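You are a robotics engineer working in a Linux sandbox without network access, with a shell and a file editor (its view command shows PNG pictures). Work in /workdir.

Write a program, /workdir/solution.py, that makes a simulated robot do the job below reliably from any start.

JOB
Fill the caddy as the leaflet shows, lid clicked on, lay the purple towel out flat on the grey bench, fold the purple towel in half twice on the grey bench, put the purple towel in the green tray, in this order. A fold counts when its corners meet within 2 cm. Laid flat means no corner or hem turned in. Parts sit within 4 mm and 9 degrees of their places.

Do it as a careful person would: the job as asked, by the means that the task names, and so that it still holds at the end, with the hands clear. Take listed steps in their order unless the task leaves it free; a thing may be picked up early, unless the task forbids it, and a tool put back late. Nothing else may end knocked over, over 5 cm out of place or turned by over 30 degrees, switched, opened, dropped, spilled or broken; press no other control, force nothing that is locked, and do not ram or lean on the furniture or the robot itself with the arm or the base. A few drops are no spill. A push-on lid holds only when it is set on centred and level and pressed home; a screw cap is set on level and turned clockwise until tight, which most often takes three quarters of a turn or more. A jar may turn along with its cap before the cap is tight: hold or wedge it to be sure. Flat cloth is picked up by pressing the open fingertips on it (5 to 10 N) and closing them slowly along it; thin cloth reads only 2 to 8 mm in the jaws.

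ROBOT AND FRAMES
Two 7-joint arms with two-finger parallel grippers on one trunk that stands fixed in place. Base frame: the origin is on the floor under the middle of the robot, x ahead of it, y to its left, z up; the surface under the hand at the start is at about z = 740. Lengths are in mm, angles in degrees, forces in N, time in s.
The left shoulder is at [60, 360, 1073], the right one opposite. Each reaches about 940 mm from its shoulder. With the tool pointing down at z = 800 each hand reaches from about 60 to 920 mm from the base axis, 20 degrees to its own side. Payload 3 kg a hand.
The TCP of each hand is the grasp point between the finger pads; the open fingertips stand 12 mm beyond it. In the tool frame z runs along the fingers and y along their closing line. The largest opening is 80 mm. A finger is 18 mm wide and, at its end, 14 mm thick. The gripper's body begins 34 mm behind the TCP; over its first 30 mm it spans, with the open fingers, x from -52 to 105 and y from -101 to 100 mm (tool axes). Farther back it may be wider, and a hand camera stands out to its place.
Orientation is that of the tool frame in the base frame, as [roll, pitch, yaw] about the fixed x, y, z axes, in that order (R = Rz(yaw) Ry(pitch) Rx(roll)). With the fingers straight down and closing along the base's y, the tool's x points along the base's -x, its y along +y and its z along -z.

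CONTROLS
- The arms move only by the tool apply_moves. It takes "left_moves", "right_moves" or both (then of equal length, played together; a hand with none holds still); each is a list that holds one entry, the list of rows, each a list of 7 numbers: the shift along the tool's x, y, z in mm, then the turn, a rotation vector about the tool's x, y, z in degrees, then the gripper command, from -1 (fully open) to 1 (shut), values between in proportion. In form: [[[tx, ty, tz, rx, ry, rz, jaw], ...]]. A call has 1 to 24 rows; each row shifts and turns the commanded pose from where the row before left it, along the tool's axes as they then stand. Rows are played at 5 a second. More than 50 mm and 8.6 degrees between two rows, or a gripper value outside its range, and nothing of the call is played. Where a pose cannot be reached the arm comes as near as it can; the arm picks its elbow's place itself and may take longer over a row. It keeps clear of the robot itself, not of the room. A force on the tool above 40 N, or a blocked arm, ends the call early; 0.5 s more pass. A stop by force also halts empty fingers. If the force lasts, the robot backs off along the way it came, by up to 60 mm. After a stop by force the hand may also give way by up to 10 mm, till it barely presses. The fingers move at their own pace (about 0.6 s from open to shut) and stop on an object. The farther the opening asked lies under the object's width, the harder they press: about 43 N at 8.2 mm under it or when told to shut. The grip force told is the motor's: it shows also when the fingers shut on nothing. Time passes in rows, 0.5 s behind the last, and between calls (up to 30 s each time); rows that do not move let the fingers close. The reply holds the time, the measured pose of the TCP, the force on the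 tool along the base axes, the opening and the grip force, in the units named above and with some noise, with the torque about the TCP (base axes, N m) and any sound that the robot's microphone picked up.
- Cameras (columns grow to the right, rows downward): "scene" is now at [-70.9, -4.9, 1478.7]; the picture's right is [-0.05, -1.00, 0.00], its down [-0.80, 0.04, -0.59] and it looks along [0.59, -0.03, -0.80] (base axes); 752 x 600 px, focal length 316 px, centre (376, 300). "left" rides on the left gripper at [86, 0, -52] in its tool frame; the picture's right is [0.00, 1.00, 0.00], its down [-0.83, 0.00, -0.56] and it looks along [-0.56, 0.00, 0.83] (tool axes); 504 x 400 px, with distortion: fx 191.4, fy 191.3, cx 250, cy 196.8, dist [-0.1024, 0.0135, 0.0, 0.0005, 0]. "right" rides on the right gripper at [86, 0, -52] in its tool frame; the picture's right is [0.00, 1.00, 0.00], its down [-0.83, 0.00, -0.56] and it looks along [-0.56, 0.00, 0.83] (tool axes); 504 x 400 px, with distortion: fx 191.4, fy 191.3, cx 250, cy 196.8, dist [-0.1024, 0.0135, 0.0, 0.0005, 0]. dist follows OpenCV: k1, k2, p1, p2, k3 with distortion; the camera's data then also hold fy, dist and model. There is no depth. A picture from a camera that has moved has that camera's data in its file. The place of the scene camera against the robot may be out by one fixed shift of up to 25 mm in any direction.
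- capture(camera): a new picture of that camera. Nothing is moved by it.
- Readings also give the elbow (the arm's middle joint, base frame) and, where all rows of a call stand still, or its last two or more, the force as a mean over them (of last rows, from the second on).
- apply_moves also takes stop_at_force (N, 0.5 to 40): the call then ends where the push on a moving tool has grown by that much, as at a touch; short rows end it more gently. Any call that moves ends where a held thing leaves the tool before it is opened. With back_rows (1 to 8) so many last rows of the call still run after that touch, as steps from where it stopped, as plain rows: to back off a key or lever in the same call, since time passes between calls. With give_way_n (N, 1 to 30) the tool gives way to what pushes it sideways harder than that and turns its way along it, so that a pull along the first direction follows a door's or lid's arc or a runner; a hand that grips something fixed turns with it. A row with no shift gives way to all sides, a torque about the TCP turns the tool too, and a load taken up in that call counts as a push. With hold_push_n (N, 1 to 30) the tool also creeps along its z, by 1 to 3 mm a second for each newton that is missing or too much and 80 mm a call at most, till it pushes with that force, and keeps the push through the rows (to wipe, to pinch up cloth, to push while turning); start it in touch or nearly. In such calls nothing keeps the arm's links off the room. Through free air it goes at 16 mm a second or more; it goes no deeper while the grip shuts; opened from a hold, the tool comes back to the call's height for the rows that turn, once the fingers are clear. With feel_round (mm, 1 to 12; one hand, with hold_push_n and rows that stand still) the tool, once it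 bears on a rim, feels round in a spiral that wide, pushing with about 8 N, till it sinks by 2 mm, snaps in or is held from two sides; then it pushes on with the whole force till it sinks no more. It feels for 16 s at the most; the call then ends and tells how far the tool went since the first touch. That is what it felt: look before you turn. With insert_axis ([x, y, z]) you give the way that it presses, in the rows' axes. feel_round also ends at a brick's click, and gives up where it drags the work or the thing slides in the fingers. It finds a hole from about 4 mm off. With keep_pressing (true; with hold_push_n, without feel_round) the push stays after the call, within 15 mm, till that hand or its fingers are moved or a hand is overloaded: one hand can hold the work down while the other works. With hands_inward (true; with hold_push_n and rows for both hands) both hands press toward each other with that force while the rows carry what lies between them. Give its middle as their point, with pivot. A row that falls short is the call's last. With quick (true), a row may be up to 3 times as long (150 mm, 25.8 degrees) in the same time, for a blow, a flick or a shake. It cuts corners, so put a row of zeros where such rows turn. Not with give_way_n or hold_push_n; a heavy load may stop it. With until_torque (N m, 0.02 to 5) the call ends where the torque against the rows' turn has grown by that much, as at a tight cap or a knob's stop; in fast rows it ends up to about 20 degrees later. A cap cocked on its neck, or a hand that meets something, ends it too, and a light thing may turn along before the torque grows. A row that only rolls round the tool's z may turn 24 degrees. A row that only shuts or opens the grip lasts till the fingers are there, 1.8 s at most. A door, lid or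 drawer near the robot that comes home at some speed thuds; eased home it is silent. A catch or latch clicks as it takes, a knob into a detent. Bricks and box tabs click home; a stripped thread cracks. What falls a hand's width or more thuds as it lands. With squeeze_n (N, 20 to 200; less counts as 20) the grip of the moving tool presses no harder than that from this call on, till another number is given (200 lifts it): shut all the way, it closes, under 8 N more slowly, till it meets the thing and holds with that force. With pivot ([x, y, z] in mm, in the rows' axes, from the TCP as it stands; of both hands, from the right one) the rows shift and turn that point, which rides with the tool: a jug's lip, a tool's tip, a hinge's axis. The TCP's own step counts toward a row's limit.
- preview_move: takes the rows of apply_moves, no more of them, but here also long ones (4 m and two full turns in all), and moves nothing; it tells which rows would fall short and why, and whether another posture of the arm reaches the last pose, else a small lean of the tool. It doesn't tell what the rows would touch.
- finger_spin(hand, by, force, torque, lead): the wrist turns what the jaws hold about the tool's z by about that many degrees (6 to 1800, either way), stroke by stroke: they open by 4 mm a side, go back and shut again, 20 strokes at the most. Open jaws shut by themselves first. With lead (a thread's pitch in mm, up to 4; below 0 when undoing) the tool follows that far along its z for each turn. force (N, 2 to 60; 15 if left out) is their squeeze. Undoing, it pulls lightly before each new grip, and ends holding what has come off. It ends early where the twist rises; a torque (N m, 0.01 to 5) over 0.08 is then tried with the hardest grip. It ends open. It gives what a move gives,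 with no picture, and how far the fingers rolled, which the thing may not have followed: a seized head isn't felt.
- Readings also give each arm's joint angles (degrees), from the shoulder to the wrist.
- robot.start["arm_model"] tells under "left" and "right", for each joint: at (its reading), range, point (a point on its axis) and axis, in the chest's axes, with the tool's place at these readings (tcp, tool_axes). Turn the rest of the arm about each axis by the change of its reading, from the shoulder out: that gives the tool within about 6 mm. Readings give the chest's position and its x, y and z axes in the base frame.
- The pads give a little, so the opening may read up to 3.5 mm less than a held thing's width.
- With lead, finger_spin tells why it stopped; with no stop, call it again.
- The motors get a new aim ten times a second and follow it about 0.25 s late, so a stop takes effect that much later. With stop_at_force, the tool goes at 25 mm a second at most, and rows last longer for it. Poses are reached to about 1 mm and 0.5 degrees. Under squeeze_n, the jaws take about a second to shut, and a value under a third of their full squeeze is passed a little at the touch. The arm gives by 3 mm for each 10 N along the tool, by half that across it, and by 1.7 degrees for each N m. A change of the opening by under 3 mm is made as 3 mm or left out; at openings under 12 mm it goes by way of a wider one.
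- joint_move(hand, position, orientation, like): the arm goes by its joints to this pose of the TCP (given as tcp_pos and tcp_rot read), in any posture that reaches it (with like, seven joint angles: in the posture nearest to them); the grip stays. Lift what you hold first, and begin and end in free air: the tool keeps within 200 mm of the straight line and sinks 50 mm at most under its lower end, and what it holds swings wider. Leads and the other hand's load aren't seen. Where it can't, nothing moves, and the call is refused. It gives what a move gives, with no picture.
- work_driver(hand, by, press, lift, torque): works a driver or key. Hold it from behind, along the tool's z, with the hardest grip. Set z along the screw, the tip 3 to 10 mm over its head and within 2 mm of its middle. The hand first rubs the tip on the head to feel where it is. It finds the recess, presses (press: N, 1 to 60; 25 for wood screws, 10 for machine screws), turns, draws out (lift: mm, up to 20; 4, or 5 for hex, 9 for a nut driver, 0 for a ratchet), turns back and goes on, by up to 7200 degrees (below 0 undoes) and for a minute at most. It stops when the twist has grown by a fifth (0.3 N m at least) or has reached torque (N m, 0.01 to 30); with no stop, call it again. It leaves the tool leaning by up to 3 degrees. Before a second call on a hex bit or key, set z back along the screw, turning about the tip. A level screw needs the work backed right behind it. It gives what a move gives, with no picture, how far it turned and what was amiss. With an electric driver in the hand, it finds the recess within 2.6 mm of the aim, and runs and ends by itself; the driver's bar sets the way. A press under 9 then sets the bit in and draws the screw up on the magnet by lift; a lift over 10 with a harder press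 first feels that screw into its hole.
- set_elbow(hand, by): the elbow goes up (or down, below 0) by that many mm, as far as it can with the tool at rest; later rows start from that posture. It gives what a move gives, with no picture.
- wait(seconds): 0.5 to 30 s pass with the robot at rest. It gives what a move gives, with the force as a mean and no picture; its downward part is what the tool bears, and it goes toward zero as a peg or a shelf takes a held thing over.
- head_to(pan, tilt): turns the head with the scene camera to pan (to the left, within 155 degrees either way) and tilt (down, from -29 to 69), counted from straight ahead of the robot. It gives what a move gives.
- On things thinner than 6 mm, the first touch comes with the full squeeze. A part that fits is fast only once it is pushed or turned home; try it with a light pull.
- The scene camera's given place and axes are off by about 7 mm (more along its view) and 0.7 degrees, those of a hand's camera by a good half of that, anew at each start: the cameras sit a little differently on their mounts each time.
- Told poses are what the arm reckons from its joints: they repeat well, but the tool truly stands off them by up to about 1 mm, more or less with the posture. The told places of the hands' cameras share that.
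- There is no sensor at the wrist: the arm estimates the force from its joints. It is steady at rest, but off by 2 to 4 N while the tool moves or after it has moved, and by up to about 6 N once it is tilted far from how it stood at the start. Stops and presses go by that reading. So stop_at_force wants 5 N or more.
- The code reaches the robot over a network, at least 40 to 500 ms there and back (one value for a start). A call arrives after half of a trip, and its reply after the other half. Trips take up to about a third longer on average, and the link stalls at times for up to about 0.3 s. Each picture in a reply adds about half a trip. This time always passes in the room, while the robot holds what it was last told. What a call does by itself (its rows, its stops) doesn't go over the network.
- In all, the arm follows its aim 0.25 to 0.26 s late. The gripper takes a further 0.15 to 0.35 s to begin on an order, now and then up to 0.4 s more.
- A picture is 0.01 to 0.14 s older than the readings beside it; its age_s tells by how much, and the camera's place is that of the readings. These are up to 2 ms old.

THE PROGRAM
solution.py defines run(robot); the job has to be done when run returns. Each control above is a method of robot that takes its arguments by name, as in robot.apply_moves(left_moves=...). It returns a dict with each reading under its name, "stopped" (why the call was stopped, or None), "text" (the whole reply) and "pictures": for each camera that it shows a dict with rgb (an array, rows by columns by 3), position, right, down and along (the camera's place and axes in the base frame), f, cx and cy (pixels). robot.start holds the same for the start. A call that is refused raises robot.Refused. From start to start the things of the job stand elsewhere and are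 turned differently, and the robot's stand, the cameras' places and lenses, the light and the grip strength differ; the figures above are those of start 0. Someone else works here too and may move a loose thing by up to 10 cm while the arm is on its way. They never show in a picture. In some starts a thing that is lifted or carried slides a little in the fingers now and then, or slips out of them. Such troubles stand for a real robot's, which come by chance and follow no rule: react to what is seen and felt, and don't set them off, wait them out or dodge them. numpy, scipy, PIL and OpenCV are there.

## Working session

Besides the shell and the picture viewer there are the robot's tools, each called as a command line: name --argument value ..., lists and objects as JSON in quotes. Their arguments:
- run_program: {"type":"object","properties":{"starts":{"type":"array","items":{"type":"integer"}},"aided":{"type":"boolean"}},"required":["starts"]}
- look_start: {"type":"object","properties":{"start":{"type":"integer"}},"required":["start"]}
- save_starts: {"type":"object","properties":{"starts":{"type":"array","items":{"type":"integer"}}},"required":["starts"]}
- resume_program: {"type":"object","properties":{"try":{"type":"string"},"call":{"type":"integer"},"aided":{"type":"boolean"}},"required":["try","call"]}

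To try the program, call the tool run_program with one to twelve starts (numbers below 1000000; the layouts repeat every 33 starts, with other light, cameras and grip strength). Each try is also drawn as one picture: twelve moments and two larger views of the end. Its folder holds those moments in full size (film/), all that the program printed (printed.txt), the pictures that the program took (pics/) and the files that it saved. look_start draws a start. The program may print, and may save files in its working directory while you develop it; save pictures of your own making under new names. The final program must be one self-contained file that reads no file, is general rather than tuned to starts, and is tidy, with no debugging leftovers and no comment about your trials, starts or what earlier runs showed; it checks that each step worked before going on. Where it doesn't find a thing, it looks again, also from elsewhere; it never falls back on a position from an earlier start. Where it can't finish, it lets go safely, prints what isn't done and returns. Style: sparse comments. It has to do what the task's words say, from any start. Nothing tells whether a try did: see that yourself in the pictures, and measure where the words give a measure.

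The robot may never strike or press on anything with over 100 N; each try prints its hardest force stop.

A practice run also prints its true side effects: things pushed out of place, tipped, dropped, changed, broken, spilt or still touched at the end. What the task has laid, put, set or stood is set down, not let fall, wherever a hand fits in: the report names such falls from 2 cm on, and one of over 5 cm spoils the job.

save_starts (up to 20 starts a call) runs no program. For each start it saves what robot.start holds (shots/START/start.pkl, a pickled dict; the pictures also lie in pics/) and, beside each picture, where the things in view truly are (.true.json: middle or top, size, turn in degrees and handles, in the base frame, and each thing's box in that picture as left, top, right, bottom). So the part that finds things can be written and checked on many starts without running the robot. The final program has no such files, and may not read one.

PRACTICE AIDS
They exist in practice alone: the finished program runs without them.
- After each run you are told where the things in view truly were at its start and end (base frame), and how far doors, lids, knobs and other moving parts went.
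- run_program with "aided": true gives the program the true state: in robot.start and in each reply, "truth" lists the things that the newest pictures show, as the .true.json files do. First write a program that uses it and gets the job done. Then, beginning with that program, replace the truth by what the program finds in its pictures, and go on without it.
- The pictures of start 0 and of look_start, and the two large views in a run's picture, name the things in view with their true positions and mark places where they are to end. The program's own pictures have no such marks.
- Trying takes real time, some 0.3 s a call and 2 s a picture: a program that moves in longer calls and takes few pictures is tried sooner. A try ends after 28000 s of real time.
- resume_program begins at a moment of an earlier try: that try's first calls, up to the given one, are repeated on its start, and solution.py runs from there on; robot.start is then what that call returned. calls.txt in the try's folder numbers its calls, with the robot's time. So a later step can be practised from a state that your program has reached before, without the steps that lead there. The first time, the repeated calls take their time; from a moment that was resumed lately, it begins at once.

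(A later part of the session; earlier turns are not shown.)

```bash
cd /workdir; cat src/10_core.py src/20_rig.py src/80_job.py
```

```text
"""Fills the manicure caddy, then spreads, folds and puts away the purple towel. Lengths in mm, angles in degrees."""
import functools
import itertools

import cv2
import numpy as np
from scipy import ndimage
from scipy.spatial import ConvexHull
from scipy.spatial.transform import Rotation

BENCH = 740.0
UP = np.array([0.0, 0.0, 1.0])
TIP = 12.0


class Trouble(Exception):
    """A step cannot be finished."""


class Slip(Exception):
    """What was to be held is not in the fingers."""


def say(*words):
    print(*words, flush=True)


# ---------------------------------------------------------------- geometry

def vec(*parts):
    return np.concatenate(parts, axis=None).astype(float)


def norm(v):
    return float(np.linalg.norm(v))


def unit(v):
    v = np.asarray(v, float)
    return v / max(norm(v), 1e-9)


def across(v):
    return np.array([-v[1], v[0]])


def heading(v):
    return float(np.degrees(np.arctan2(v[1], v[0])))


def toward(angle):
    return np.array([np.cos(np.radians(angle)), np.sin(np.radians(angle))])


def wrap(angle, period=360.0):
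    return (angle + period / 2) % period - period / 2


def turn(rotvec):
    return cv2.Rodrigues(np.radians(np.asarray(rotvec, float)))[0]


def turn_of(R):
    sine = np.array([R[2, 1] - R[1, 2], R[0, 2] - R[2, 0], R[1, 0] - R[0, 1]]) / 2
    cosine = (np.trace(R) - 1) / 2
    if cosine < -0.9:
        return Rotation.from_matrix(R).as_rotvec(degrees=True)
    return np.degrees(np.arctan2(norm(sine), cosine)) * unit(sine)


def yawed(angle):
    return turn([0, 0, angle])


def down(yaw, pitch=0.0, roll=0.0):
    """Tool pointing down with its camera looking towards yaw; pitch lifts the camera's side."""
    return yawed(yaw) @ np.diag([-1.0, 1.0, -1.0]) @ turn([0, pitch, 0]) @ turn([roll, 0, 0])


class Pose:
    def __init__(self, p, R=None):
        self.p = np.array(p, float)
        self.R = np.eye(3) if R is None else np.array(R, float)

    def __mul__(self, other):
        return Pose(self.p + self.R @ other.p, self.R @ other.R)

    def __call__(self, points):
        return np.asarray(points, float) @ self.R.T + self.p

    def inv(self):
        return Pose(-self.R.T @ self.p, self.R.T)

    def shifted(self, by):
        return Pose(self.p + by, self.R)

    def at_height(self, z):
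        return Pose(vec(self.p[:2], z), self.R)

    def nudged(self, step):
        return Pose(self.p + step[:3], turn(step[3:]) @ self.R)

    def offset_to(self, other):
        return vec(other.p - self.p, turn_of(other.R @ self.R.T))

    def steps_to(self, other, n):
        whole = self.offset_to(other)
        return [self.nudged(whole * (i + 1) / n) for i in range(n)]

    def count_to(self, other, mm, degrees):
        whole = self.offset_to(other)
        return int(max(1, np.ceil(norm(whole[:3]) / mm), np.ceil(norm(whole[3:]) / degrees)))

    @property
    def tilt(self):
        return float(np.degrees(np.arccos(np.clip(self.R[2, 2], -1, 1))))


def ring(radius, z, count=32):
    angles = np.arange(count) * 2 * np.pi / count
    return np.c_[radius * np.cos(angles), radius * np.sin(angles), np.full(count, z)]


def lathe(*profile):
    return np.vstack([ring(radius, z) for z, radius in profile])


def cuboid(half_x, half_y, *levels):
    return np.array([[x, y, z] for z in levels for x, y in ((half_x, half_y), (-half_x, half_y), (-half_x, -half_y), (half_x, -half_y))], float)


def lattice(*spans, step=7.0):
    axes = [np.linspace(low, high, int(np.ceil(abs(high - low) / step)) + 1) for low, high in spans]
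    return np.stack(np.meshgrid(*axes), -1).reshape(-1, len(spans))


def hull_order(points):
    return cv2.convexHull(np.ascontiguousarray(points[:, :2], np.float32), returnPoints=False)[:, 0]


# ---------------------------------------------------------------- arms

class Chain:
    """Kinematics of one arm, for choosing postures and foreseeing where its elbow goes."""

    def __init__(self, model, chest):
        self.zero = np.array(model["at"], float)
        self.limits = np.array(model["range"], float)
        self.points = np.array(model["point"], float) + chest
        self.axes = np.array([unit(a) for a in model["axis"]])
        self.tool = Pose(np.array(model["tcp"]) + chest, Rotation.from_matrix(np.array(model["tool_axes"]).T).as_matrix())
        self.shoulder = self.points[0]
        self.side = np.sign(self.shoulder[1])

    def forward(self, q):
        R, t = np.eye(3), np.zeros(3)
        points, axes = np.empty((7, 3)), np.empty((7, 3))
        for i in range(7):
            points[i], axes[i] = R @ self.points[i] + t, R @ self.axes[i]
            step = turn(axes[i] * (q[i] - self.zero[i]))
            R, t = step @ R, step @ (t - points[i]) + points[i]
        return Pose(t, R) * self.tool, points, axes

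    def converge(self, q, goal, inward=None, rounds=2):
        """Smallest joint change to a pose; with inward, the elbow also stands that far in from the arm's plane."""
        q = np.array(q, float)
        side = vec(-self.side * across(unit(goal.p[:2] - self.shoulder[:2])), 0)
        for _ in range(rounds):
            tool, points, axes = self.forward(q)
            error = tool.offset_to(goal)
            jacobian = np.vstack([np.radians(np.cross(axes, tool.p - points).T), axes.T])
            if inward is not None:
                row = np.radians(np.cross(axes, points[3] - points) @ side) * (np.arange(7) < 3)
                jacobian = np.vstack([jacobian, row])
                error = vec(error, inward - (points[3] - self.shoulder) @ side)
            if norm(error) < 0.05:
                break
            step = jacobian.T @ np.linalg.solve(jacobian @ jacobian.T + 1e-3 * np.eye(len(error)), error)
            q += step * min(1.0, 25 / np.abs(step).max())
        return q, norm(error)

    def posture(self, goal, inward):
        reach = goal.p[:2] - self.shoulder[:2]
        bearing = heading(reach)
        facing = heading(np.cross(goal.R[:, 1], UP))
        lean = np.clip((norm(reach) - 450) / 5, -30, 50)
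        swing = np.degrees(np.arcsin(min(inward / 330, 1)))
        sense = np.sign(self.axes[0, 2])
        roll = (-self.side * -1 * (facing - bearing) + 209) % 360 - 209
        first = np.degrees(np.arctan2(swing, lean)) if swing else 0.0
        seeds = [[sense * bearing, lean, 0, 130, 0, 45, roll]]
        if swing:
            fold = wrap(first, 180)
            seeds.insert(0, [sense * bearing + fold, np.hypot(lean, swing) * (1 if abs(first) <= 90 else -1), -fold, 130, 0, 45, roll])
        found = []
        for seed in seeds:
            q, error = self.converge(seed, goal, inward, 14)
            q[6] = (q[6] + 225) % 360 - 225
            if error < 0.5 and self.slack(q) > 0:
                found.append(q)
        return max(found, key=self.slack) if found else None

    def slack(self, q):
        return float(np.minimum(q - self.limits[:, 0], self.limits[:, 1] - q).min())

    def follow(self, q, poses):
        """The postures passed through on straight moves to these poses; None where that fails."""
        here, passed = self.forward(q)[0], [np.array(q, float)]
        for pose in poses:
            for step in here.steps_to(pose, here.count_to(pose, 40, 15)):
                q, error = self.converge(q, step, rounds=3)
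                if error > 3:
                    return None
                passed.append(q)
            here = pose
        return passed

    def outermost(self, q):
        """The least y that the arm's links take up."""
        _, points, axes = self.forward(q)
        elbow = points[3, 1] - 75 * abs(axes[3, 1]) - 60
        wrist = points[4, 1] - 70 * abs(axes[5, 1]) - 55
        return min(elbow, wrist, points[6, 1] - 60)


class Hand:
    def __init__(self, rig, name):
        self.rig, self.name = rig, name
        self.chain = rig.chains[name]
        self.aim = self.pose
        self.opening = 80.0 if self.gap > 78 else self.gap if self.grip < 5 else 0.0
        self.mount, self.casts = np.zeros(6), []
        self.load = np.empty((0, 3))

    def reading(self, key):
        return np.array(self.rig.state[f"{self.name}_{key}"], float)

    @property
    def pose(self):
        return Pose(self.reading("tcp_pos"), Rotation.from_euler("xyz", self.reading("tcp_rot"), degrees=True).as_matrix())

    @property
    def yaw(self):
        return heading(np.cross(self.aim.R[:, 1], UP))

    @property
    def gap(self):
        return float(self.reading("finger_gap"))

    @property
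    def grip(self):
        return float(self.reading("grasp_force"))

    @property
    def force(self):
        return self.reading("wrist_force")

    @property
    def joints(self):
        return self.reading("joint angles")

    def move(self, *stations, **options):
        return self.rig.move({self: stations}, **options)

    def jaws(self, *openings, **options):
        return self.rig.move({self: [(self.aim, opening) for opening in openings]}, **options)

    def settle(self, goal, within=0.6):
        """Works off what friction in the joints leaves of a move."""
        for _ in range(4):
            error = self.pose.offset_to(goal)
            if norm(error[:2]) < within and abs(error[2]) < 2 * within and norm(error[3:]) < within:
                break
            self.move(self.aim.nudged(0.6 * error))

    def look(self):
        return View(self.rig.call("capture", camera=self.name)["pictures"][self.name], self, self.pose, self.gap)

    def swing(self, goal, like):
        rotation = Rotation.from_matrix(goal.R).as_euler("xyz", degrees=True)
        try:
            reply = self.rig.call("joint_move", hand=self.name, position=goal.p.tolist(), orientation=rotation.tolist(), like=like.tolist())
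        except self.rig.robot.Refused:
            return None
        self.aim = self.pose if reply["stopped"] else goal
        return reply


class Rig:
    def __init__(self, robot):
        self.robot, self.state = robot, robot.start
        chest = np.array(self.state["chest position"], float)
        self.chains = {name: Chain(self.state["arm_model"][name], chest) for name in ("left", "right")}
        self.left, self.right = Hand(self, "left"), Hand(self, "right")

    def call(self, control, **arguments):
        reply = getattr(self.robot, control)(**arguments)
        if "left_tcp_pos" in reply:
            self.state = reply
        return reply

    def move(self, ways, mm=45.0, degrees=8.0, **options):
        """Leads hands through stations in step; a station is a pose, or a pose and an opening."""
        plans = {hand: [(hand.aim, hand.opening)] for hand in ways}
        for stations in zip(*ways.values()):
            goals = [s if isinstance(s, tuple) else (s, plans[hand][-1][1]) for hand, s in zip(ways, stations)]
            count = max(plans[hand][-1][0].count_to(goal[0], mm, degrees) for hand, goal in zip(ways, goals))
            for plan, (pose, opening) in zip(plans.values(), goals):
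                plan += zip(plan[-1][0].steps_to(pose, count), np.linspace(plan[-1][1], opening, count + 1)[1:])
        heard = ""
        for first in range(0, len(plan) - 1, 24):
            rows = {}
            for hand, plan in plans.items():
                part = plan[first:first + 25]
                steps = [(before.inv() * after, opening) for (before, _), (after, opening) in zip(part, part[1:])]
                rows[f"{hand.name}_moves"] = [[vec(s.p, turn_of(s.R), np.clip(1 - opening / 40, -1, 1)).round(4).tolist() for s, opening in steps]]
                hand.aim, hand.opening = part[-1]
            reply = self.call("apply_moves", **rows, **options)
            heard += reply["text"]
            if "out of reach" in reply["text"]:
                reply = dict(reply, stopped="out of reach")
            for hand in ways:
                if reply["stopped"]:
                    hand.aim = hand.pose
                elif "hold_push_n" in options:
                    hand.aim = Pose(hand.pose([0, 0, 0.3 * options["hold_push_n"]]), hand.aim.R)
            if reply["stopped"]:
                break
        return dict(reply, text=heard)


# ---------------------------------------------------------------- the job

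def stand_clear(rig, room):
    """Sets down what a hand may still hold, and takes both hands away."""
    for hand in (rig.left, rig.right):
        try:
            if hand.opening == 0 and hand.gap > 1.3:
                hand.move(hand.aim.at_height(BENCH + 25), mm=5, stop_at_force=6)
                hand.move(*[(hand.aim, min(80, hand.gap + 20))] * 3, hand.aim.shifted(60 * UP))
            room.park(hand)
        except (Trouble, rig.robot.Refused):
            hand.move(hand.aim.at_height(max(hand.aim.p[2], BENCH + 200)))


def run(robot):
    rig = Rig(robot)
    room = Room(rig)
    undone = []
    for name, stage in (("filling the caddy", Filling), ("folding the towel and putting it away", Folding)):
        stand_clear(rig, room)
        try:
            stage(rig, room).run()
        except (Trouble, robot.Refused) as trouble:
            undone.append(f"{name}: {trouble}")
    stand_clear(rig, room)
    say("Not done: " + "; ".join(undone) if undone else "Done.")
```

```bash
cd /workdir; cat src/30_view.py src/40_room.py src/45_search.py
```

```text
# ---------------------------------------------------------------- pictures

# Hue and saturation, or a range of saturations.
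COLOURS = {"wood": (36, 0.47), "cream": (22, 0.14), "white": (45, 0.05), "leaf": (122, 0.19), "mint": (142, 0.28), "amber": (38, 0.66),
           "pink": (338, 0.18), "maroon": (5, 0.28), "red": (347, 0.60), "blue": (216, 0.28, 0.65)}
PALE = ("cream", "white")


class Piece:
    """A convex piece of a thing, or a flat mark on it."""

    def __init__(self, points, colour=None):
        self.points, self.colour = points, colour
        self.solid = np.ptp(points[:, 2]) > 0.5
        if self.solid:
            self.faces = np.unique(ConvexHull(points).equations.round(3), axis=0)

    def hides(self, pose, eye, points):
        back = pose.inv()
        eye = back(eye)
        rays = back(points) - eye
        lengths = np.linalg.norm(rays, axis=1)
        slope = rays / lengths[:, None] @ self.faces[:, :3].T
        cuts = -(self.faces[:, :3] @ eye + self.faces[:, 3]) / np.where(slope == 0, 1e-9, slope)
        enter, leave = np.where(slope < 0, cuts, 0).max(1), np.where(slope >= 0, cuts, np.inf).min(1)
        return (enter < leave) & (enter < lengths - 4)


FINGER = [Piece(cuboid(9, 7, -9, 11) + [0, 7, 0]), Piece(np.vstack([cuboid(9, 7, -6) + [0, 10, 0], cuboid(11, 10, -26, -36) + [0, 17, 0]]))]
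PALM = Piece(cuboid(21, 130, -35, -70))


class View:
    """One picture of a hand camera. The hand's mount correction is applied to its told place."""

    def __init__(self, picture, hand, tool, gap):
        self.hand, self.tool = hand, tool
        self.told = Pose(picture["position"], Rotation.from_matrix(np.array([picture[k] for k in ("right", "down", "along")]).T).as_matrix())
        self.matrix = np.array([[picture["f"], 0, picture["cx"]], [0, picture.get("fy", picture["f"]), picture["cy"]], [0, 0, 1]], float)
        self.dist = np.array(picture.get("dist", np.zeros(5)), float)
        self.gripper = [(PALM, tool)] + [(piece, tool * Pose([0, side * gap / 2, 0], yawed(90 - 90 * side))) for side in (1, -1) for piece in FINGER]
        rgb = cv2.GaussianBlur(picture["rgb"].astype(np.float32), (0, 0), 0.6)
        hand.casts.append(self.colour_cast(rgb))
        self.rgb = rgb / np.exp(np.median(hand.casts, axis=0)).astype(np.float32)
        self.hue, self.sat, self.val = cv2.split(cv2.cvtColor(cv2.GaussianBlur(self.rgb, (0, 0), 0.7) / 255, cv2.COLOR_RGB2HSV))
        self.maps = {}

    @staticmethod
    def colour_cast(rgb):
        """Takes the commonest near-neutral tint for grey."""
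        samples = rgb[:260:4, ::4].reshape(-1, 3) + 1
        tints = np.log(samples) - np.log(samples).mean(1, keepdims=True)
        grey = np.zeros(3)
        for spread in (0.25, 0.12, 0.07):
            weights = np.exp(-((tints - grey) ** 2).sum(1) / spread ** 2) * (samples.mean(1) > 25) + 1e-9
            grey = weights @ tints / weights.sum()
        return grey

    def likeness(self, colour):
        if colour not in self.maps:
            hue, *depths = COLOURS[colour]
            angle, sat = np.radians(self.hue - hue), np.clip(self.sat, depths[0], depths[-1])
            depth, tint = self.sat * np.cos(angle) - sat, self.sat * np.sin(angle)
            self.maps[colour] = 1 / (1 + ((depth / (0.05 + 0.27 * sat)) ** 2 + (tint / (0.045 + 0.12 * sat)) ** 2) ** 2)
        return self.maps[colour]

    def camera(self, mount=None):
        mount = self.hand.mount if mount is None else mount
        return self.told * Pose(mount[:3], turn(mount[3:]))

    def rays(self, points, mount=None):
        local = self.camera(mount).inv()(points)
        return np.clip(local[..., :2] / np.maximum(local[..., 2:], 1), -2.5, 2.5)

    def pixels(self, points, mount=None):
        x, y = np.moveaxis(self.rays(points, mount), -1, 0)
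        k1, k2, p1, p2, k3 = self.dist
        r = x * x + y * y
        gain = 1 + r * (k1 + r * (k2 + r * k3))
        x, y = x * gain + 2 * p1 * x * y + p2 * (r + 2 * x * x), y * gain + p1 * (r + 2 * y * y) + 2 * p2 * x * y
        return np.stack([x, y], -1) * self.matrix.diagonal()[:2] + self.matrix[:2, 2]

    def on_level(self, pixels, z):
        flat = cv2.undistortPointsIter(np.asarray(pixels, float).reshape(-1, 1, 2), self.matrix, self.dist, None, None, (3, 30, 1e-4))[:, 0]
        camera = self.camera()
        rays = np.c_[flat, np.ones(len(flat))] @ camera.R.T
        return (camera.p + rays * ((z - camera.p[2]) / np.minimum(rays[:, 2:], -0.05)))[:, :2]

    @staticmethod
    def sample(image, pixels):
        return cv2.remap(np.asarray(image, np.float32), np.asarray(pixels, np.float32), None, cv2.INTER_LINEAR, borderMode=cv2.BORDER_REPLICATE)

    def shows(self, points, screens=()):
        """Which points are in the picture, and not behind the gripper or the screens."""
        pixels, eye = self.pixels(points), self.camera().p
        seen = np.all((pixels > 3) & (pixels < np.array(self.val.shape[::-1]) - 4), axis=-1)
        for piece, pose in [*self.gripper, *screens]:
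            seen &= ~piece.hides(pose, eye, points)
        return seen

    def coloured(self, hue, spread, sat=0.25, val=0.08):
        return (np.abs(wrap(self.hue - hue)) < spread) & (self.sat > sat) & (self.val > val)

    def contour(self, piece, pose, screens):
        """Visible points on a piece's outline, with the outward directions in the picture."""
        corners = pose(piece.points)
        corners = corners[hull_order(self.rays(corners))]
        corners = np.vstack([corners, corners[:1]])
        run = vec(0, np.cumsum(np.linalg.norm(np.diff(self.pixels(corners), axis=0), axis=1) + 1e-6))
        count = int(np.clip(run[-1] / 3, 12, 110))
        stations = (np.arange(count) + 0.5) * run[-1] / count
        points, ahead = (np.stack([np.interp(at, run, axis) for axis in corners.T], 1) for at in (stations, stations + 0.2))
        tangent = self.pixels(ahead) - self.pixels(points)
        normals = tangent[:, ::-1] * [1, -1] / (np.linalg.norm(tangent, axis=1, keepdims=True) + 1e-9)
        margin = 1.2 * normals @ self.camera().R[:, :2].T
        screens = [screen for screen in screens if screen[0] is not piece]
        seen = self.shows(np.vstack([points + margin, points - margin]), screens).reshape(2, -1).all(0)
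        return points[seen], normals[seen], count

    def edges(self, piece, points, normals, reach):
        """Along each normal: how far off the likeliest edge of the piece lies, in pixels, and how well it fits."""
        span = np.ceil(np.clip(reach * self.matrix[0, 0] / norm(points.mean(0) - self.camera().p), 1.5, 14))
        steps = np.arange(-span - 2, span + 2.1, 0.5)
        lines = self.pixels(points)[:, None] + normals[:, None] * steps[:, None]
        sideways = normals[:, None, ::-1] * [1, -1]
        profile = np.log(sum(self.sample(self.rgb, lines + k * sideways) for k in (-1, 0, 1)) / 3 + 12)
        change = profile[:, :-8] - profile[:, 8:]
        merit = np.minimum(np.linalg.norm(change, axis=2) / 0.22, 1)
        if piece.colour:
            inside = self.sample(self.likeness(piece.colour), lines)
            merit *= inside[:, :-8] * (change.sum(2) > 0 if piece.colour in PALE else 1 - 0.6 * inside[:, 8:])
        profile = np.exp(profile)
        slope = np.linalg.norm(profile[:, 2:] - profile[:, :-2], axis=2)
        before, here, after = slope[:, 2:-4], slope[:, 3:-3], slope[:, 4:-2]
        peaks = (here >= before) & (here >= after)
        ranks = peaks * merit * np.sqrt(here) * np.exp(-(steps[4:-4] / span) ** 2)
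        best = np.arange(len(points)), ranks.argmax(1)
        shift = 0.25 * (before - after)[best] / np.minimum((before + after - 2 * here)[best], -1e-6)
        return steps[4:-4][best[1]] + np.clip(shift, -0.5, 0.5), merit[best] * peaks[best]


def blobs(mask, least):
    labels, count = ndimage.label(mask)
    sizes = np.bincount(labels.ravel(), minlength=count + 1)
    return [labels == i for i in np.argsort(-sizes) if i and sizes[i] >= least]


def outline(mask):
    contours = cv2.findContours(mask.astype(np.uint8), cv2.RETR_EXTERNAL, cv2.CHAIN_APPROX_NONE)[0]
    return max(contours, key=len)[:, 0].astype(float)


def area(polygon):
    return float(cv2.contourArea(np.asarray(polygon, np.float32)))


def fit(pieces, pose, views, spread, screens=(), anchor=None, reaches=(6, 3, 1.5, 1), calibrate=False):
    """Draws a thing's outlines onto the edges in the views. Returns its pose and the share of the outline that was found.

    spread is how far it may move along and about the anchor's axes; calibrate corrects the camera's mount too."""
    anchor = anchor or Pose(pose.p)
    hand, local = views[0].hand, anchor.inv() * pose
    spread = vec(spread, [4, 4, 4, 0.4, 0.4, 0.4] if calibrate else [])
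    x, score = vec(np.zeros(6), hand.mount if calibrate else []), 0.0

    def placed(x):
        return anchor * Pose(x[:3], turn(x[3:6])) * local

    for reach in reaches:
        pose, seen, merits, whole = placed(x), [], [], 0
        hiding = [*screens, *((piece, pose) for piece in pieces if piece.solid)]
        for view in views:
            found = []
            for piece in pieces:
                points, normals, count = view.contour(piece, pose, hiding)
                whole += count
                if len(points):
                    offsets, merit = view.edges(piece, points, normals, reach)
                    found.append(np.c_[pose.inv()(points), normals, view.pixels(points) + normals * offsets[:, None]])
                    merits.append(merit)
            if found:
                seen.append((view, np.vstack(found)))
        if not seen:
            return pose, 0.0

        def misses(x):
            return np.hstack([((view.pixels(placed(x)(found[:, :3]), x[6:] if calibrate else None) - found[:, 5:]) * found[:, 3:5]).sum(1)
                              for view, found in seen])

        merit, miss = np.hstack(merits), misses(x)
        slopes = np.stack([(misses(x + 0.01 * e) - miss) / 0.01 for e in np.eye(len(x))], 1)
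        step = np.zeros(len(x))
        for tolerance in (reach + 0.5, 0.5 * reach + 0.4, 0.3 * reach + 0.4, 0.2 * reach + 0.4):
            weighted = slopes.T * (merit / (1 + ((miss + slopes @ step) / tolerance) ** 2))
            step = -np.linalg.solve(weighted @ slopes + np.diag(spread ** -2), weighted @ miss + x / spread ** 2)
        x = x + step
        score = float((merit * (np.abs(miss + slopes @ step) < 1.5)).sum() / max(len(merit), 0.3 * whole))
        if calibrate:
            hand.mount = x[6:]
    return placed(x), score


# ---------------------------------------------------------------- keeping clear

GRIPPER_BODY = np.vstack([lattice((-24, 24), (-102, 102), (-34, -34)), lattice((-31, 31), (-102, 102), (-62, -62)),
                          lattice((-54, -26), (-20, 20), (-44, -44)), lattice((70, 110), (-20, 20), (-43, -43)),
                          lattice((30, 112), (-20, 20), (-68, -68)), lattice((-54, -54), (-20, 20), (-90, -50)), ring(52, -100), ring(60, -150), ring(55, -240)])
TAME, CRAMPED = 40.0, 200.0


@functools.lru_cache(64)
def gripper_points(opening):
    finger = np.vstack([lattice((-w, w), (0, thick), (z, z), step=5) for z, w, thick in ((TIP, 9, 14), (-8, 11, 17), (-28, 13, 26))])
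    finger[:, 1] += opening / 2
    return np.vstack([finger, finger * [1, -1, 1], GRIPPER_BODY])


def body_of(hand):
    return np.vstack([gripper_points(hand.opening), hand.load])


class Prism:
    """The space under some points."""

    def __init__(self, points):
        self.hull = points[hull_order(points), :2]
        self.top = float(points[:, 2].max())
        self.centre = self.hull.mean(0)
        self.radius = float(np.linalg.norm(self.hull - self.centre, axis=1).max())
        sides = [unit(across(a - b)) for a, b in zip(self.hull, np.roll(self.hull, -1, 0))]
        self.normals = np.array(sides + [toward(angle) for angle in range(0, 360, 45)])
        self.offsets = (self.hull @ self.normals.T).max(0)

    def aside(self, points):
        return (self.normals @ points[:, :2].T - self.offsets[:, None]).max(0)

    def near(self, points, within):
        return points[(np.abs(points[:, 0] - self.centre[0]) < self.radius + within) & (np.abs(points[:, 1] - self.centre[1]) < self.radius + within)]

    def distance(self, points, most=30.0):
        points = self.near(points[points[:, 2] < self.top + most], most)
        return float(np.maximum(self.aside(points), points[:, 2] - self.top).min(initial=most))


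class Room:
    """What is known to stand about, and ways for the hands that keep clear of it."""

    def __init__(self, rig):
        self.rig = rig
        right = rig.right
        self.wall = min(-540.0, right.pose(gripper_points(80))[:, 1].min() - 15, right.chain.outermost(right.joints) - 15)
        self.floors, self.seen = {}, {}
        self.things = {"robot": [Prism(ring(70, 1150) + vec(chain.shoulder[:2], 0)) for chain in rig.chains.values()]}

    def note(self, thing, pose):
        thing.pose = pose
        solids = [piece for piece in thing.pieces if piece.solid]
        self.seen[thing.name] = [(piece, pose) for piece in solids]
        self.things[thing.name] = [Prism(pose(piece.points)) for piece in solids]

    def forget(self, name):
        self.things.pop(name, None)
        self.seen.pop(name, None)

    def screens(self, *but):
        return [screen for name, screens in self.seen.items() if name not in but for screen in screens]

    def level(self, places):
        """The height of what a thing at these places would lie on."""
        return np.max([np.full(len(places), BENCH)] + [(floor.aside(places) < 0) * floor.top for floor in self.floors.values()], axis=0)

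    def obstacles(self, but=()):
        return [prism for name, prisms in self.things.items() if name not in but for prism in prisms]

    def clearance(self, points, but=(), wall=True):
        if points[:, 2].min() < BENCH + 1 or any(floor.distance(points, 2) < 1 for floor in self.floors.values()):
            return -1.0
        return min([points[:, 1].min() - self.wall - 4 if wall else 30] + [prism.distance(points) for prism in self.obstacles(but)])

    def headroom(self, poses, hand, margin, but=()):
        """The lowest height at which the tool can pass over these poses; infinite if it would meet the wall."""
        body = body_of(hand)
        way = poses[:1] + [step for a, b in zip(poses, poses[1:]) for step in a.steps_to(b, a.count_to(b, 12, 6))]
        points = np.vstack([pose.at_height(0)(body) for pose in way])
        if points[:, 1].min() < min(self.wall + 5, poses[0](body)[:, 1].min() - 1 if poses[1:] else np.inf):
            return np.inf
        height = BENCH + margin - points[:, 2].min()
        for prism in self.obstacles(but) + list(self.floors.values()):
            near = prism.near(points, 10)
            height = max(height, prism.top + margin - near[prism.aside(near) < 10, 2].min(initial=np.inf))
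        return height

    def twist(self, hand, postures):
        """How contorted and cramped the arm gets in these postures; infinite if it cannot take them or would touch the wall."""
        chain = hand.chain
        if postures is None:
            return np.inf
        slack, space = min(map(chain.slack, postures)), min(map(chain.outermost, postures)) - self.wall
        if slack < min(0, chain.slack(hand.joints) - 0.3) or space < min(0, chain.outermost(hand.joints) - self.wall - 2):
            return np.inf
        return max(max(abs(q[2]), abs(q[4]) - 55) for q in postures) + CRAMPED * (slack < 1.5 or space < 12)

    def posture_for(self, hand, poses):
        """The least contorted posture from which these poses can be passed, and its twist."""
        best = None, np.inf
        for inward in (0, 60, 120, 220):
            q = hand.chain.posture(poses[0], inward)
            if q is not None and best[1] > abs(q[2]):
                best = min(best, (q, self.twist(hand, hand.chain.follow(q, poses[1:]))), key=lambda one: one[1])
            if best[1] < TAME:
                break
        return best

    def straight_way(self, hand, goal, then, limit, margin, but):
        start = hand.aim
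        for bends in ([], [Pose(start.p, goal.R)], [Pose(goal.p, start.R)]):
            height = self.headroom([start, *bends, goal], hand, margin, but)
            if height < np.inf:
                way = [pose.at_height(max(height, pose.p[2])) for pose in (start, *bends, goal)] + [goal]
                if self.twist(hand, hand.chain.follow(hand.joints, way + then)) < limit:
                    return way
        return None

    def swings(self, hand, goal, then, limit, margin, but):
        """Ways by the joints: the pose to rise to, the pose over the goal, and the posture there."""
        chain = hand.chain
        height = max(self.headroom([hand.aim] * 2, hand, margin, but), self.headroom([goal], hand, margin, but))
        for lifts in ((0, 0), (45, 45), (100, 100), (160, 160), (160, 45), (45, 160)) if height < np.inf else ():
            risen, over = (pose.at_height(max(height + lift, pose.p[2])) for pose, lift in zip((hand.aim, goal), lifts))
            rise, (q, twist) = chain.follow(hand.joints, [risen]), self.posture_for(hand, [over, goal, *then])
            if rise is not None and twist < limit:
                sweep = np.linspace(rise[-1], q, 30)
                clear = all(self.clearance(chain.forward(p)[0](body_of(hand)), but, False) > 0.7 * margin for p in sweep)
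                if clear and self.twist(hand, sweep) < np.inf:
                    yield risen, over, q

    def travel(self, hand, goal, then=(), margin=25.0, but=(), mm=45.0, insist=True):
        """Goes up, over and down to a pose, in a posture from which the poses in then can be reached."""
        for limit in (TAME, CRAMPED, 2 * CRAMPED):
            way = self.straight_way(hand, goal, list(then), TAME if limit < 2 * CRAMPED else limit, margin, but)
            if way:
                return hand.move(*way, mm=mm)
            for risen, over, q in self.swings(hand, goal, then, limit, margin, but):
                if hand.move(risen, mm=mm)["stopped"]:
                    return None
                reply = hand.swing(over, q)
                if reply:
                    return reply if reply["stopped"] else hand.move(goal, mm=mm)
        if insist and self.posture_for(hand, [goal, *then])[0] is not None and self.withdraw(hand):
            return self.travel(hand, goal, then, margin, but, mm, False)
        raise Trouble(f"the {hand.name} hand cannot reach {goal.p.round()}")

    def withdraw(self, hand):
        """Rises and takes an easy posture high over the bench."""
        rest = Pose(hand.chain.shoulder + [420, -90 * hand.chain.side, -20], down(0))
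        q = hand.chain.posture(rest, 0)
        for height, inward in ((230, 0), (300, 0), (300, 100), (300, 100)):
            hand.move(hand.aim.at_height(max(BENCH + height, hand.aim.p[2])).shifted([0, -inward * hand.chain.side, 0]))
            hand.aim = hand.pose
            if self.twist(hand, np.linspace(hand.joints, q, 30)) < np.inf and hand.swing(rest, q):
                return True
        return False

    def park(self, hand):
        self.travel(hand, Pose([430, hand.chain.side * 340, 1040], down(0)))

    def look_from(self, hand, poses):
        """Takes a picture from the first of these poses that can be reached, or from higher up."""
        for pose in poses:
            height = self.headroom([pose], hand, 15)
            if height < np.inf:
                try:
                    self.travel(hand, pose.at_height(max(height, pose.p[2])), margin=15)
                except Trouble:
                    continue
                return hand.look()
        raise Trouble(f"the {hand.name} hand cannot get to a place to look from")


def eye_at(point, R):
    """The tool's pose that brings its camera to this point."""
    return Pose(point - R @ [86, 0, -52], R)


# ---------------------------------------------------------------- finding things

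class Thing:
    """Its frame stands in the middle of its foot."""

    def __init__(self, name, pieces):
        self.name, self.pieces, self.pose = name, pieces, None
        self.points = np.vstack([piece.points for piece in pieces])
        self.height = float(self.points[:, 2].max())
        self.middle = vec(0, 0, self.height / 2)

    def stencils(self, rest, cell):
        """For each coloured piece: its colour, its height, and a stencil that answers to it as seen from above."""
        half = int(np.abs(rest(self.points)[:, :2]).max() / cell) + 6
        covered = np.zeros((2 * half + 1, 2 * half + 1), np.uint8)
        for piece in sorted(self.pieces, key=lambda piece: (-rest(piece.points)[:, 2].max(), piece.solid)):
            points = rest(piece.points)
            whole = cv2.fillConvexPoly(covered * 0, ((points[hull_order(points), :2] / cell + half) * 16).astype(np.int32), 1, cv2.LINE_8, 4)
            inside, around = whole & ~covered, cv2.dilate(whole, np.ones((9, 9))) - cv2.dilate(whole, np.ones((3, 3)))
            covered |= whole
            if piece.colour and inside.sum() > 0.3 * whole.sum():
                yield piece.colour, round(points[:, 2].mean() / 3) * 3, (inside / inside.sum() - 0.8 * around / around.sum()).astype(np.float32)

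    def search(self, views, room, turns, spread, cell=2.5):
        """The likeliest pose of the thing lying or standing in one of these ways, and how well it fits."""
        grid = np.stack(np.meshgrid(np.arange(250, 740, cell), np.arange(-650, 200, cell)), -1)
        floor = room.level(grid.reshape(-1, 2)).reshape(grid.shape[:2])
        maps, rests = {}, [Pose(-vec((R @ self.middle)[:2], (self.points @ R.T)[:, 2].min()), R) for R in turns]

        def evidence(colour, height):
            total, count = 0, 0
            for view in views:
                pixels = view.pixels(np.dstack([grid, floor + height]))
                within = np.all((pixels > 0) & (pixels < [view.val.shape[1], 0.82 * view.val.shape[0]]), axis=-1)
                light = np.clip(view.val / np.percentile(view.val, 80) - 0.5, 0, 1) if colour in PALE else 1
                total, count = total + within * view.sample(view.likeness(colour) * light, pixels), count + within
            return (total / np.maximum(count, 1)).astype(np.float32)

        best, which = np.full(floor.shape, -1.0), np.zeros(floor.shape, int)
        for i, rest in enumerate(rests):
            answer = 0
            for colour, height, stencil in self.stencils(rest, cell):
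                if (colour, height) not in maps:
                    maps[colour, height] = evidence(colour, height)
                answer = answer + cv2.filter2D(maps[colour, height], -1, stencil)
            best, which = np.maximum(best, answer), np.where(answer > best, i, which)
        for _, pose in room.screens(self.name, "caddy", "jar" if self.name == "lid" else ""):
            best[np.linalg.norm(grid - pose.p[:2], axis=-1) < 12] = -1
        found = []
        for _ in range(3):
            at = np.unravel_index(best.argmax(), best.shape)
            pose = rests[which[at]].shifted(vec(grid[at], floor[at]))
            found.append(fit(self.pieces, pose, views, spread, room.screens(self.name), Pose(pose(self.middle))))
            best[np.linalg.norm(grid - grid[at], axis=-1) < 18] = -1
        return max(found, key=lambda one: one[1])
```

```bash
cd /workdir; cat dev/xc.py dev/x5.py dev/th.py dev/aid.py dev/guard.py dev/f2.py; cat sum.py; cat r.sh
```

```text
def now(T):
    c = tt(T.rig.state)[0]
    if c is None: T.rig.right.look(); c = tt()[0]
    return c[[1, 2, 3, 0], :2]
def strip_s(c): return 'R%s L%s' % (ii(c[1] - c[0]), ii(c[2] - c[3]))
def pack_s(c): return 'B%s C%s D%s =%.0f' % (*[ii(p - c[0]) for p in c[1:]], max(norm(p - q) for p in c for q in c))
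def begin(robot):
    rig = Rig(robot); room = Room(rig); F = Filling(rig, room)
    room.park(rig.left); room.things["unseen"] = [Prism(cuboid(300, 800, 870) + [550, 0, 0])]
    F.survey(); WALL[0] = room
    T = Folding(rig, room); T.choose_lane(); return T
def flat(T):
    lane = vec(T.near + LENGTH / 2, T.middle); towel = T.see_towel(lane)
    for k in range(5):
        if T.lies_flat(towel): return towel
        T.attempt(T.spread, towel); towel = T.see_towel(lane)
    raise Trouble('no flat')
PATHS = dict(base=[(15, 168, 15), (60, 140, 15), (160, 62, 22), (180, 26, 22)],
             steep=[(2, 165, 15), (8, 145, 15), (30, 120, 15), (80, 76, 18), (138, 26, 22)],
             mid=[(2, 165, 15), (8, 145, 15), (35, 120, 15), (100, 76, 18), (170, 26, 22)])
def fold1(T, towel, e=(-9.5, -9.5), phi=0, path='base', o=45, keep=0):
    ahead, strokes = towel.axes[:, 0], {}
    for hand, shift in zip(T.hands, e):
        outward = hand.chain.side * towel.axes[:, 1]
        hems = [towel.side(sense * ahead, 95 * outward) for sense in (1, -1)]
        point = towel.side(outward) - FROM_SIDE * outward + ((np.mean(hems, axis=0) - towel.centre) @ ahead + shift) * ahead
        strokes[hand] = [Pose(vec(point, BENCH + 19), down(towel.yaw - 90 - phi))] * 2
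    T.pinch(strokes, o, 3.0); x = T.near + 25; P = PATHS[path]
    def ab(st): return {h: [Pose(p.p, yawed(-keep * phi) @ p.R) for p in w] for h, w in T.abreast([(x + a, z, l) for a, z, l in st]).items()}
    T.carry(ab([(LENGTH / 2 - 25, 190, 0), (0, 190, 15)]), 20); c = tt(T.rig.state)[0]
    s = 'hang %s' % (c is not None and '%s z%s Ax%d' % (strip_s(c[[1, 2, 3, 0], :2]), ii(c[[1, 2, 3, 0], 2] - 740), c[1, 0] - x))
    T.carry(ab(P), 15); c = now(T); s += ' held %s Ax%d' % (strip_s(c), c[0, 0] - x)
    T.rig.move({hand: [(hand.aim, opening) for opening in (13, 21, 30, 30, 30)] for hand in T.hands})
    a = P[-1][0]; T.rig.move(ab([(a + 35, 28, 22), (a + 40, 75, 22), (a + 25, 150, 10)]), mm=12)
    return s
def run(robot):
    T = begin(robot); half = vec(T.near + 120, T.middle)
    for var in VARS[START]:
        towel = flat(T)
        try: s = fold1(T, towel, **var)
        except Slip: T.recover(); continue
        towel = T.see_towel(half, 260, 8)
        print('>> RES', str(var).replace("'", '').replace(' ', ''), s, 'END', strip_s(now(T)), 'top %d' % (tt()[2] - 740), ii(towel.size))
def tt(r=None):
    t = truth(r or LOG[-1][2], 'purple towel')
    return (np.array(t['own_corners']), t['lies_open'], t['top_z']) if t else (None, 0, 0)
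def thook(name, after=None):
    f = getattr(Folding, name)
    def g(self, *a, **k):
        old = TAG[0]; TAG[0] = (old + ' ' + name).strip()
        try:
            r = f(self, *a, **k)
            if after: after(self, r, *a)
            return r
        except (Slip, Trouble) as e:
            print('>> FAIL', TAG[0], repr(e), [h.gap for h in self.hands]); raise
        finally: TAG[0] = old
    setattr(Folding, name, g)
def ii(a): return str(np.round(a).astype(int).tolist()).replace(' ', '')
def _see(self, r, *a):
    c, lo, top = tt(); s = '%s y%.0f b%.0f a%.2f' % (ii(r.size), r.yaw, r.bluntness(), area(r.edge) / LENGTH / WIDTH)
    if c is not None:
        d = (c[:, :2] - c[1, :2]) @ r.axes
        if lo < 0.35: s += ' | PACK B%s C%s D%s z%s spread %.0f' % (ii(d[2]), ii(d[3]), ii(d[0]), ii(c[[1, 2, 3, 0], 2] - 740), max(norm(p - q) for p in d for q in d))
        elif r.size[0] < 200: s += ' | STRIP right %s left %s z%s' % (ii(d[2]), ii(d[3] - d[0]), ii(c[2:, 2] - 740))
        elif lo > 0.6: s += ' | FLAT %s near %.0f' % (ii(c - [self.near, self.middle, 740]), self.near)
    print('>> SEE #%d' % self.rig.n, s, lo, top - 740)
thook('see_towel', _see)
def _tray(s, r):
    t = truth(LOG[-1][2], 'green tray'); print('TRAY', r.size, t and (r.centre - t['centre'][:2], round(wrap(r.yaw - t['yaw'], 90), 1)))
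thook('see_tray', _tray)
thook('unmoved', lambda s, r, h: r or print('>> MOVED'))
thook('pinch', lambda s, r, g, *a: print('GAPS', TAG[0], [h.gap for h in g]))
for n in ('spread', 'shake_out', 'fold_across', 'fold_along', 'draw_in', 'recover'): thook(n)
_c2 = Rig.call
WALL = [None]
def _live(self, control, **kw):
    r = _c2(self, control, **kw)
    if control != 'capture' and TAG[0]:
        c = tt(r)[0]
        if c is not None: print('     live', ii(c), tt(r)[2])
        if WALL[0]:
            m = self.right.chain.outermost(self.right.joints) - WALL[0].wall
            if m < 12: print('>> WALL #%d' % self.n, round(m))
    return r
Rig.call = _live

_carry = Folding.carry
def carry(self, ways, mm, least=1.3):
    if 'caddy' in self.room.floors:
        for h, w in ways.items():
            m = min(self.room.clearance(p(gripper_points(10)), ['behind']) for p in w)
            if m < 12: print('>> CLEAR', TAG[0], h.name, round(m))
    try: return _carry(self, ways, mm, least)
    finally:
        e = max(norm(h.pose.offset_to(h.aim)[:3]) for h in ways)
        if e > 5: print('>> SHORT', TAG[0], round(e))
Folding.carry = carry


# ---- dev aids
import time, pickle
T0 = time.time()
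LOG = []
TAG = ['']
_call = Rig.call
SKIP = ('t:', 'left_', 'right_', 'chest', 'head pan', 'taken', 'hardest', 'stops so')
def _traced(self, control, **kw):
    try:
        r = _call(self, control, **kw)
    except Exception as e:
        print('   REFUSED', control, e, flush=True); raise
    self.n = getattr(self, 'n', 0) + 1
    if control == 'capture':
        LOG.append((TAG[0], kw['camera'], dict(r), {k: v for k, v in self.state.items() if k not in ('pictures', 'arm_model')}))
        return r
    if not VERBOSE[0]: return r
    hs = [h for h in ('left', 'right') if h + '_moves' in kw or kw.get('hand') == h]
    opts = {k: v for k, v in kw.items() if not k.endswith('_moves') and k not in ('hand', 'position', 'orientation', 'like')}
    s = self.state
    print('#%d' % self.n, TAG[0], control[:5], opts or '', 't=%.1f' % s['t'], 'STOP' if r.get('stopped') else '',
          *['| %s p%s f%s gap %.1f gf %.0f q%s e%d' % (h[0], s[h + '_tcp_pos'], [round(x) for x in s[h + '_wrist_force']], s[h + '_finger_gap'], s[h + '_grasp_force'], [round(x) for x in s[h + '_joint angles']], s[h + '_elbow'][1]) for h in hs], 'real %.0f' % (time.time() - T0), flush=True)
    for l in r['text'].split('\n'):
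        if l.strip() and not l.startswith(SKIP) and 'joints allow' not in l: print('   !', l.split('; the commanded')[0][:400], flush=True)
    return r
VERBOSE = [True]
Rig.call = _traced
def tag(t): TAG[0] = t
def truth(r, name):
    for t in r.get('truth', []):
        if t['name'] == name and ('centre' in t or 'box' in t): return t
def save_log(name='log.pkl'): pickle.dump(LOG, open(name, 'wb'))
_init = Rig.__init__
def _resume_init(self, robot):
    if 'left_tcp_pos' not in robot.start or 'arm_model' not in robot.start:
        st = dict(robot.wait(seconds=0.5)); st['arm_model'] = pickle.loads(bytes.fromhex(ARM_MODEL)); robot.start = st
    _init(self, robot)
Rig.__init__ = _resume_init
ARM_MODEL = '80027d71002858040000006c65667471017d7102285802000000617471035d71042847403cb5c28f5c28f647403e1eb851eb851f473fe6b851eb851eb847405560000000000047bfd33333333333334740501147ae147ae147403d70a3d70a3d7165580500000072616e676571055d7106285d71072847c064800000000000474064800000000000655d71082847c058c00000000000474058c00000000000655d71092847c064800000000000474064800000000000655d710a28474018000000000000474065c00000000000655d710b2847c064800000000000474064800000000000655d710c2847c040800000000000474066600000000000655d710d2847c06a20000000000047405dc0000000000065655805000000706f696e74710e5d710f285d71102847404e000000000000474076800000000000470000000000000000655d71112847404e000000000000474076800000000000470000000000000000655d711228474068e33333333333474071bccccccccccd47407114cccccccccd655d71132847407053333333333347406f13333333333347406cfccccccccccd655d7114284740828e666666666647404e8ccccccccccd47406189999999999a655d7115284740828e666666666647404e8ccccccccccd47406189999999999a655d711628474084f4cccccccccd47403199999999999a474040c00000000000656558040000006178697371175d7118285d71192847000000000000000047000000000000000047bff0000000000000655d711a28473fdebedfa43fe5c9473fec10624dd2f1aa470000000000000000655d711b2847bfdc2a9930be0ded473fcedc5d6388659547bfebae147ae147ae655d711c28473fdf58e219652bd4473febe5c91d14e3bd47bf79652bd3c36113655d711d2847bfe91d14e3bcd35b473fdc6a7ef9db22d1473fdbac710cb295ea655d711e28473fdf79a6b50b0f28473febdcc63f14120647bf56f0068db8bac7655d711f2847bf4d7dbf487fcb92473f6205bc01a36e2f473ff000000000000065655806000000736c6964657371205d7121288989898989898965580300000074637071225d712328474084f5999999999a4740314ccccccccccd47c050a00000000000655809000000746f6f6c5f6178657371245d7125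285d71262847bff0000000000000473f33a92a3055326147bf4d7dbf487fcb92655d712728473f33a92a30553261473ff000000000000047bf6205bc01a36e2f655d712828473f4d7dbf487fcb9247bf6205bc01a36e2f47bff00000000000006565755805000000726967687471297d712a2868035d712b2847bfe6b851eb851eb847c03635c28f5c28f6473fc0a3d70a3d70a44740618fae147ae148473faeb851eb851eb847404edeb851eb851f47bfe33333333333336568055d712c285d712d2847c064800000000000474064800000000000655d712e2847c058c00000000000474058c00000000000655d712f2847c064800000000000474064800000000000655d713028474018000000000000474065c00000000000655d71312847c064800000000000474064800000000000655d71322847c040800000000000474066600000000000655d71332847c06a20000000000047405dc000000000006565680e5d7134285d71352847404e00000000000047c076800000000000470000000000000000655d71362847404e00000000000047c076800000000000470000000000000000655d71372847c04dc0000000000047c076680000000000474072480000000000655d713828474030e6666666666647c07674cccccccccd4740743b3333333333655d713928474078a1999999999a47c076b3333333333347406ad00000000000655d713a28474078a1999999999a47c076b3333333333347406ad00000000000655d713b2847407e21999999999a47c076c3333333333347405ad9999999999a656568175d713c285d713d28470000000000000000470000000000000000473ff0000000000000655d713e28473f8999999999999a473fefff2e48e8a71e470000000000000000655d713f2847bfd832ca57a786c2473f73404ea4a8c155473feda027525460aa655d714028473f85182a9930be0e473fefff2e48e8a71e47bf4d7dbf487fcb92655d714128473fec2de00d1b717647bf8374bc6a7ef9db47bfde52bd3c361134655d714228473f85e9e1b089a027473fefff2e48e8a71e470000000000000000655d71432847bf33a92a3055326147000000000000000047bff0000000000000656568205d714428898989898989896568225d71452847407e21999999999a47c076c3333333333347401d99999999999a6568245d7146285d71472847bff0000000000000473f33a92a30553261473f33a92a30553261655d714828473f33a92a30553261473ff0000000000000470000000000000000655d71492847bf33a92a3055326147000000000000000047bff0000000000000656575752e'
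import os, re, builtins
START = int(re.search(r'start(\d+)', os.getcwd()).group(1)) if re.search(r'start(\d+)', os.getcwd()) else 0
_out = open('out.txt', 'w')
def print(*a, flush=True): builtins.print(*a, file=_out, flush=True)
RUN = int(re.search(r'(\d+)_start', os.getcwd()).group(1)) if re.search(r'(\d+)_start', os.getcwd()) else 0
_run = run
def run(robot):
    import traceback
    try: _run(robot)
    except Exception:
        print('>> CRASH', ' | '.join(l.strip() for l in traceback.format_exc().split('\n')[-7:] if l.strip() and '~' not in l and '^' not in l))
    finally: save_log()
_frun = Filling.run
def frun(self):
    try: _frun(self)
    finally:
        self.room.look_from(self.hand, [eye_at(self.caddy.pose([-40, 0, 240]), down(0, 20))])
        c = last_truth('wooden caddy'); C = Pose([*c['centre'][:2], 748], yawed(c['yaw'] + 90)); s = []
        for p in self.parts.values():
            t = last_truth(NAMES[p.name])
            s.append('%s %s' % (p.name, t and '%s t%.0f%s' % (ii(C.inv()(t['centre']) - p.seat - p.middle), t['tilt'], ' y%.0f' % wrap(t['yaw'] - c['yaw'], 360 / len(p.turns)) if p.period else '')))
        print('>> END t=%.0f' % self.hand.rig.state['t'], '; '.join(s))
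        WALL[0] = self.room
Filling.run = frun
_ledge = Patch.ledge
def ledge(self, *a):
    r = _ledge(self, *a); print('LEDGE', r); return r
Patch.ledge = ledge
import sys,glob,re,collections
for p in sys.argv[1].split(','):
  for d in sorted(glob.glob('/workdir/runs/%s*'%p)):
    L=open(d+'/out.txt').read().split('\n'); print('==',d.split('/')[-1], next((l[7:] for l in L if l.startswith('>> VAR') and 'None' not in l),''))
    n=collections.Counter(l.split()[2] for l in L if l.startswith('>> CLOSE'))
    odd={k:v for k,v in n.items() if v!=2}
    if odd: print('  looks',odd)
    last=''; wall=[]
    for l in L:
        if l.startswith('#'): last=l.split('{')[0].split(' t=')[0]
        if l.startswith('>> WALL'): wall.append(int(l.split()[-1]))
        elif l.startswith('>> CLOSE'):
            if ' False ' in l: print('  ',last.split()[0],l[3:150])
        elif l.startswith('>> SEE'):
            if '|' in l or len(sys.argv)>2: print('  ',re.sub(r'FLAT.*near \d+','FLAT',l[7:]))
        elif re.match(r'>> (END|TROUBLE|NOT THERE|MISSED|FAIL|MOVED|CLEAR|SHORT|CRASH|NOTE)|Not done',l): print('  ',last.split()[0],l[:330].replace('>> ',''))
        elif l.startswith('   !') and not re.search('snap|click|Held push|held push|pushes with',l) and (len(sys.argv)>2 or not re.search('put_in|set_down|press_lid',last) or 'thud' in l or 'left the' in l): print('  ',last,l[3:150])
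        elif 'REFUSED' in l: print('  ',last,l[:120])
    print('   gaps',[l.split('pinch ')[-1] for l in L if l.startswith('GAPS')], 'wall %d'%min(wall) if wall and min(wall)<6 else '')
#!/bin/bash
cd /workdir; date +%T; for d in runs/$1*; do echo "== $d"; grep -hE '>> (RES|NOTE|CRASH|FAIL|TROUBLE|MOVED)|   ! ' $d/out.txt | cut -c4-${2:-260}; done
```

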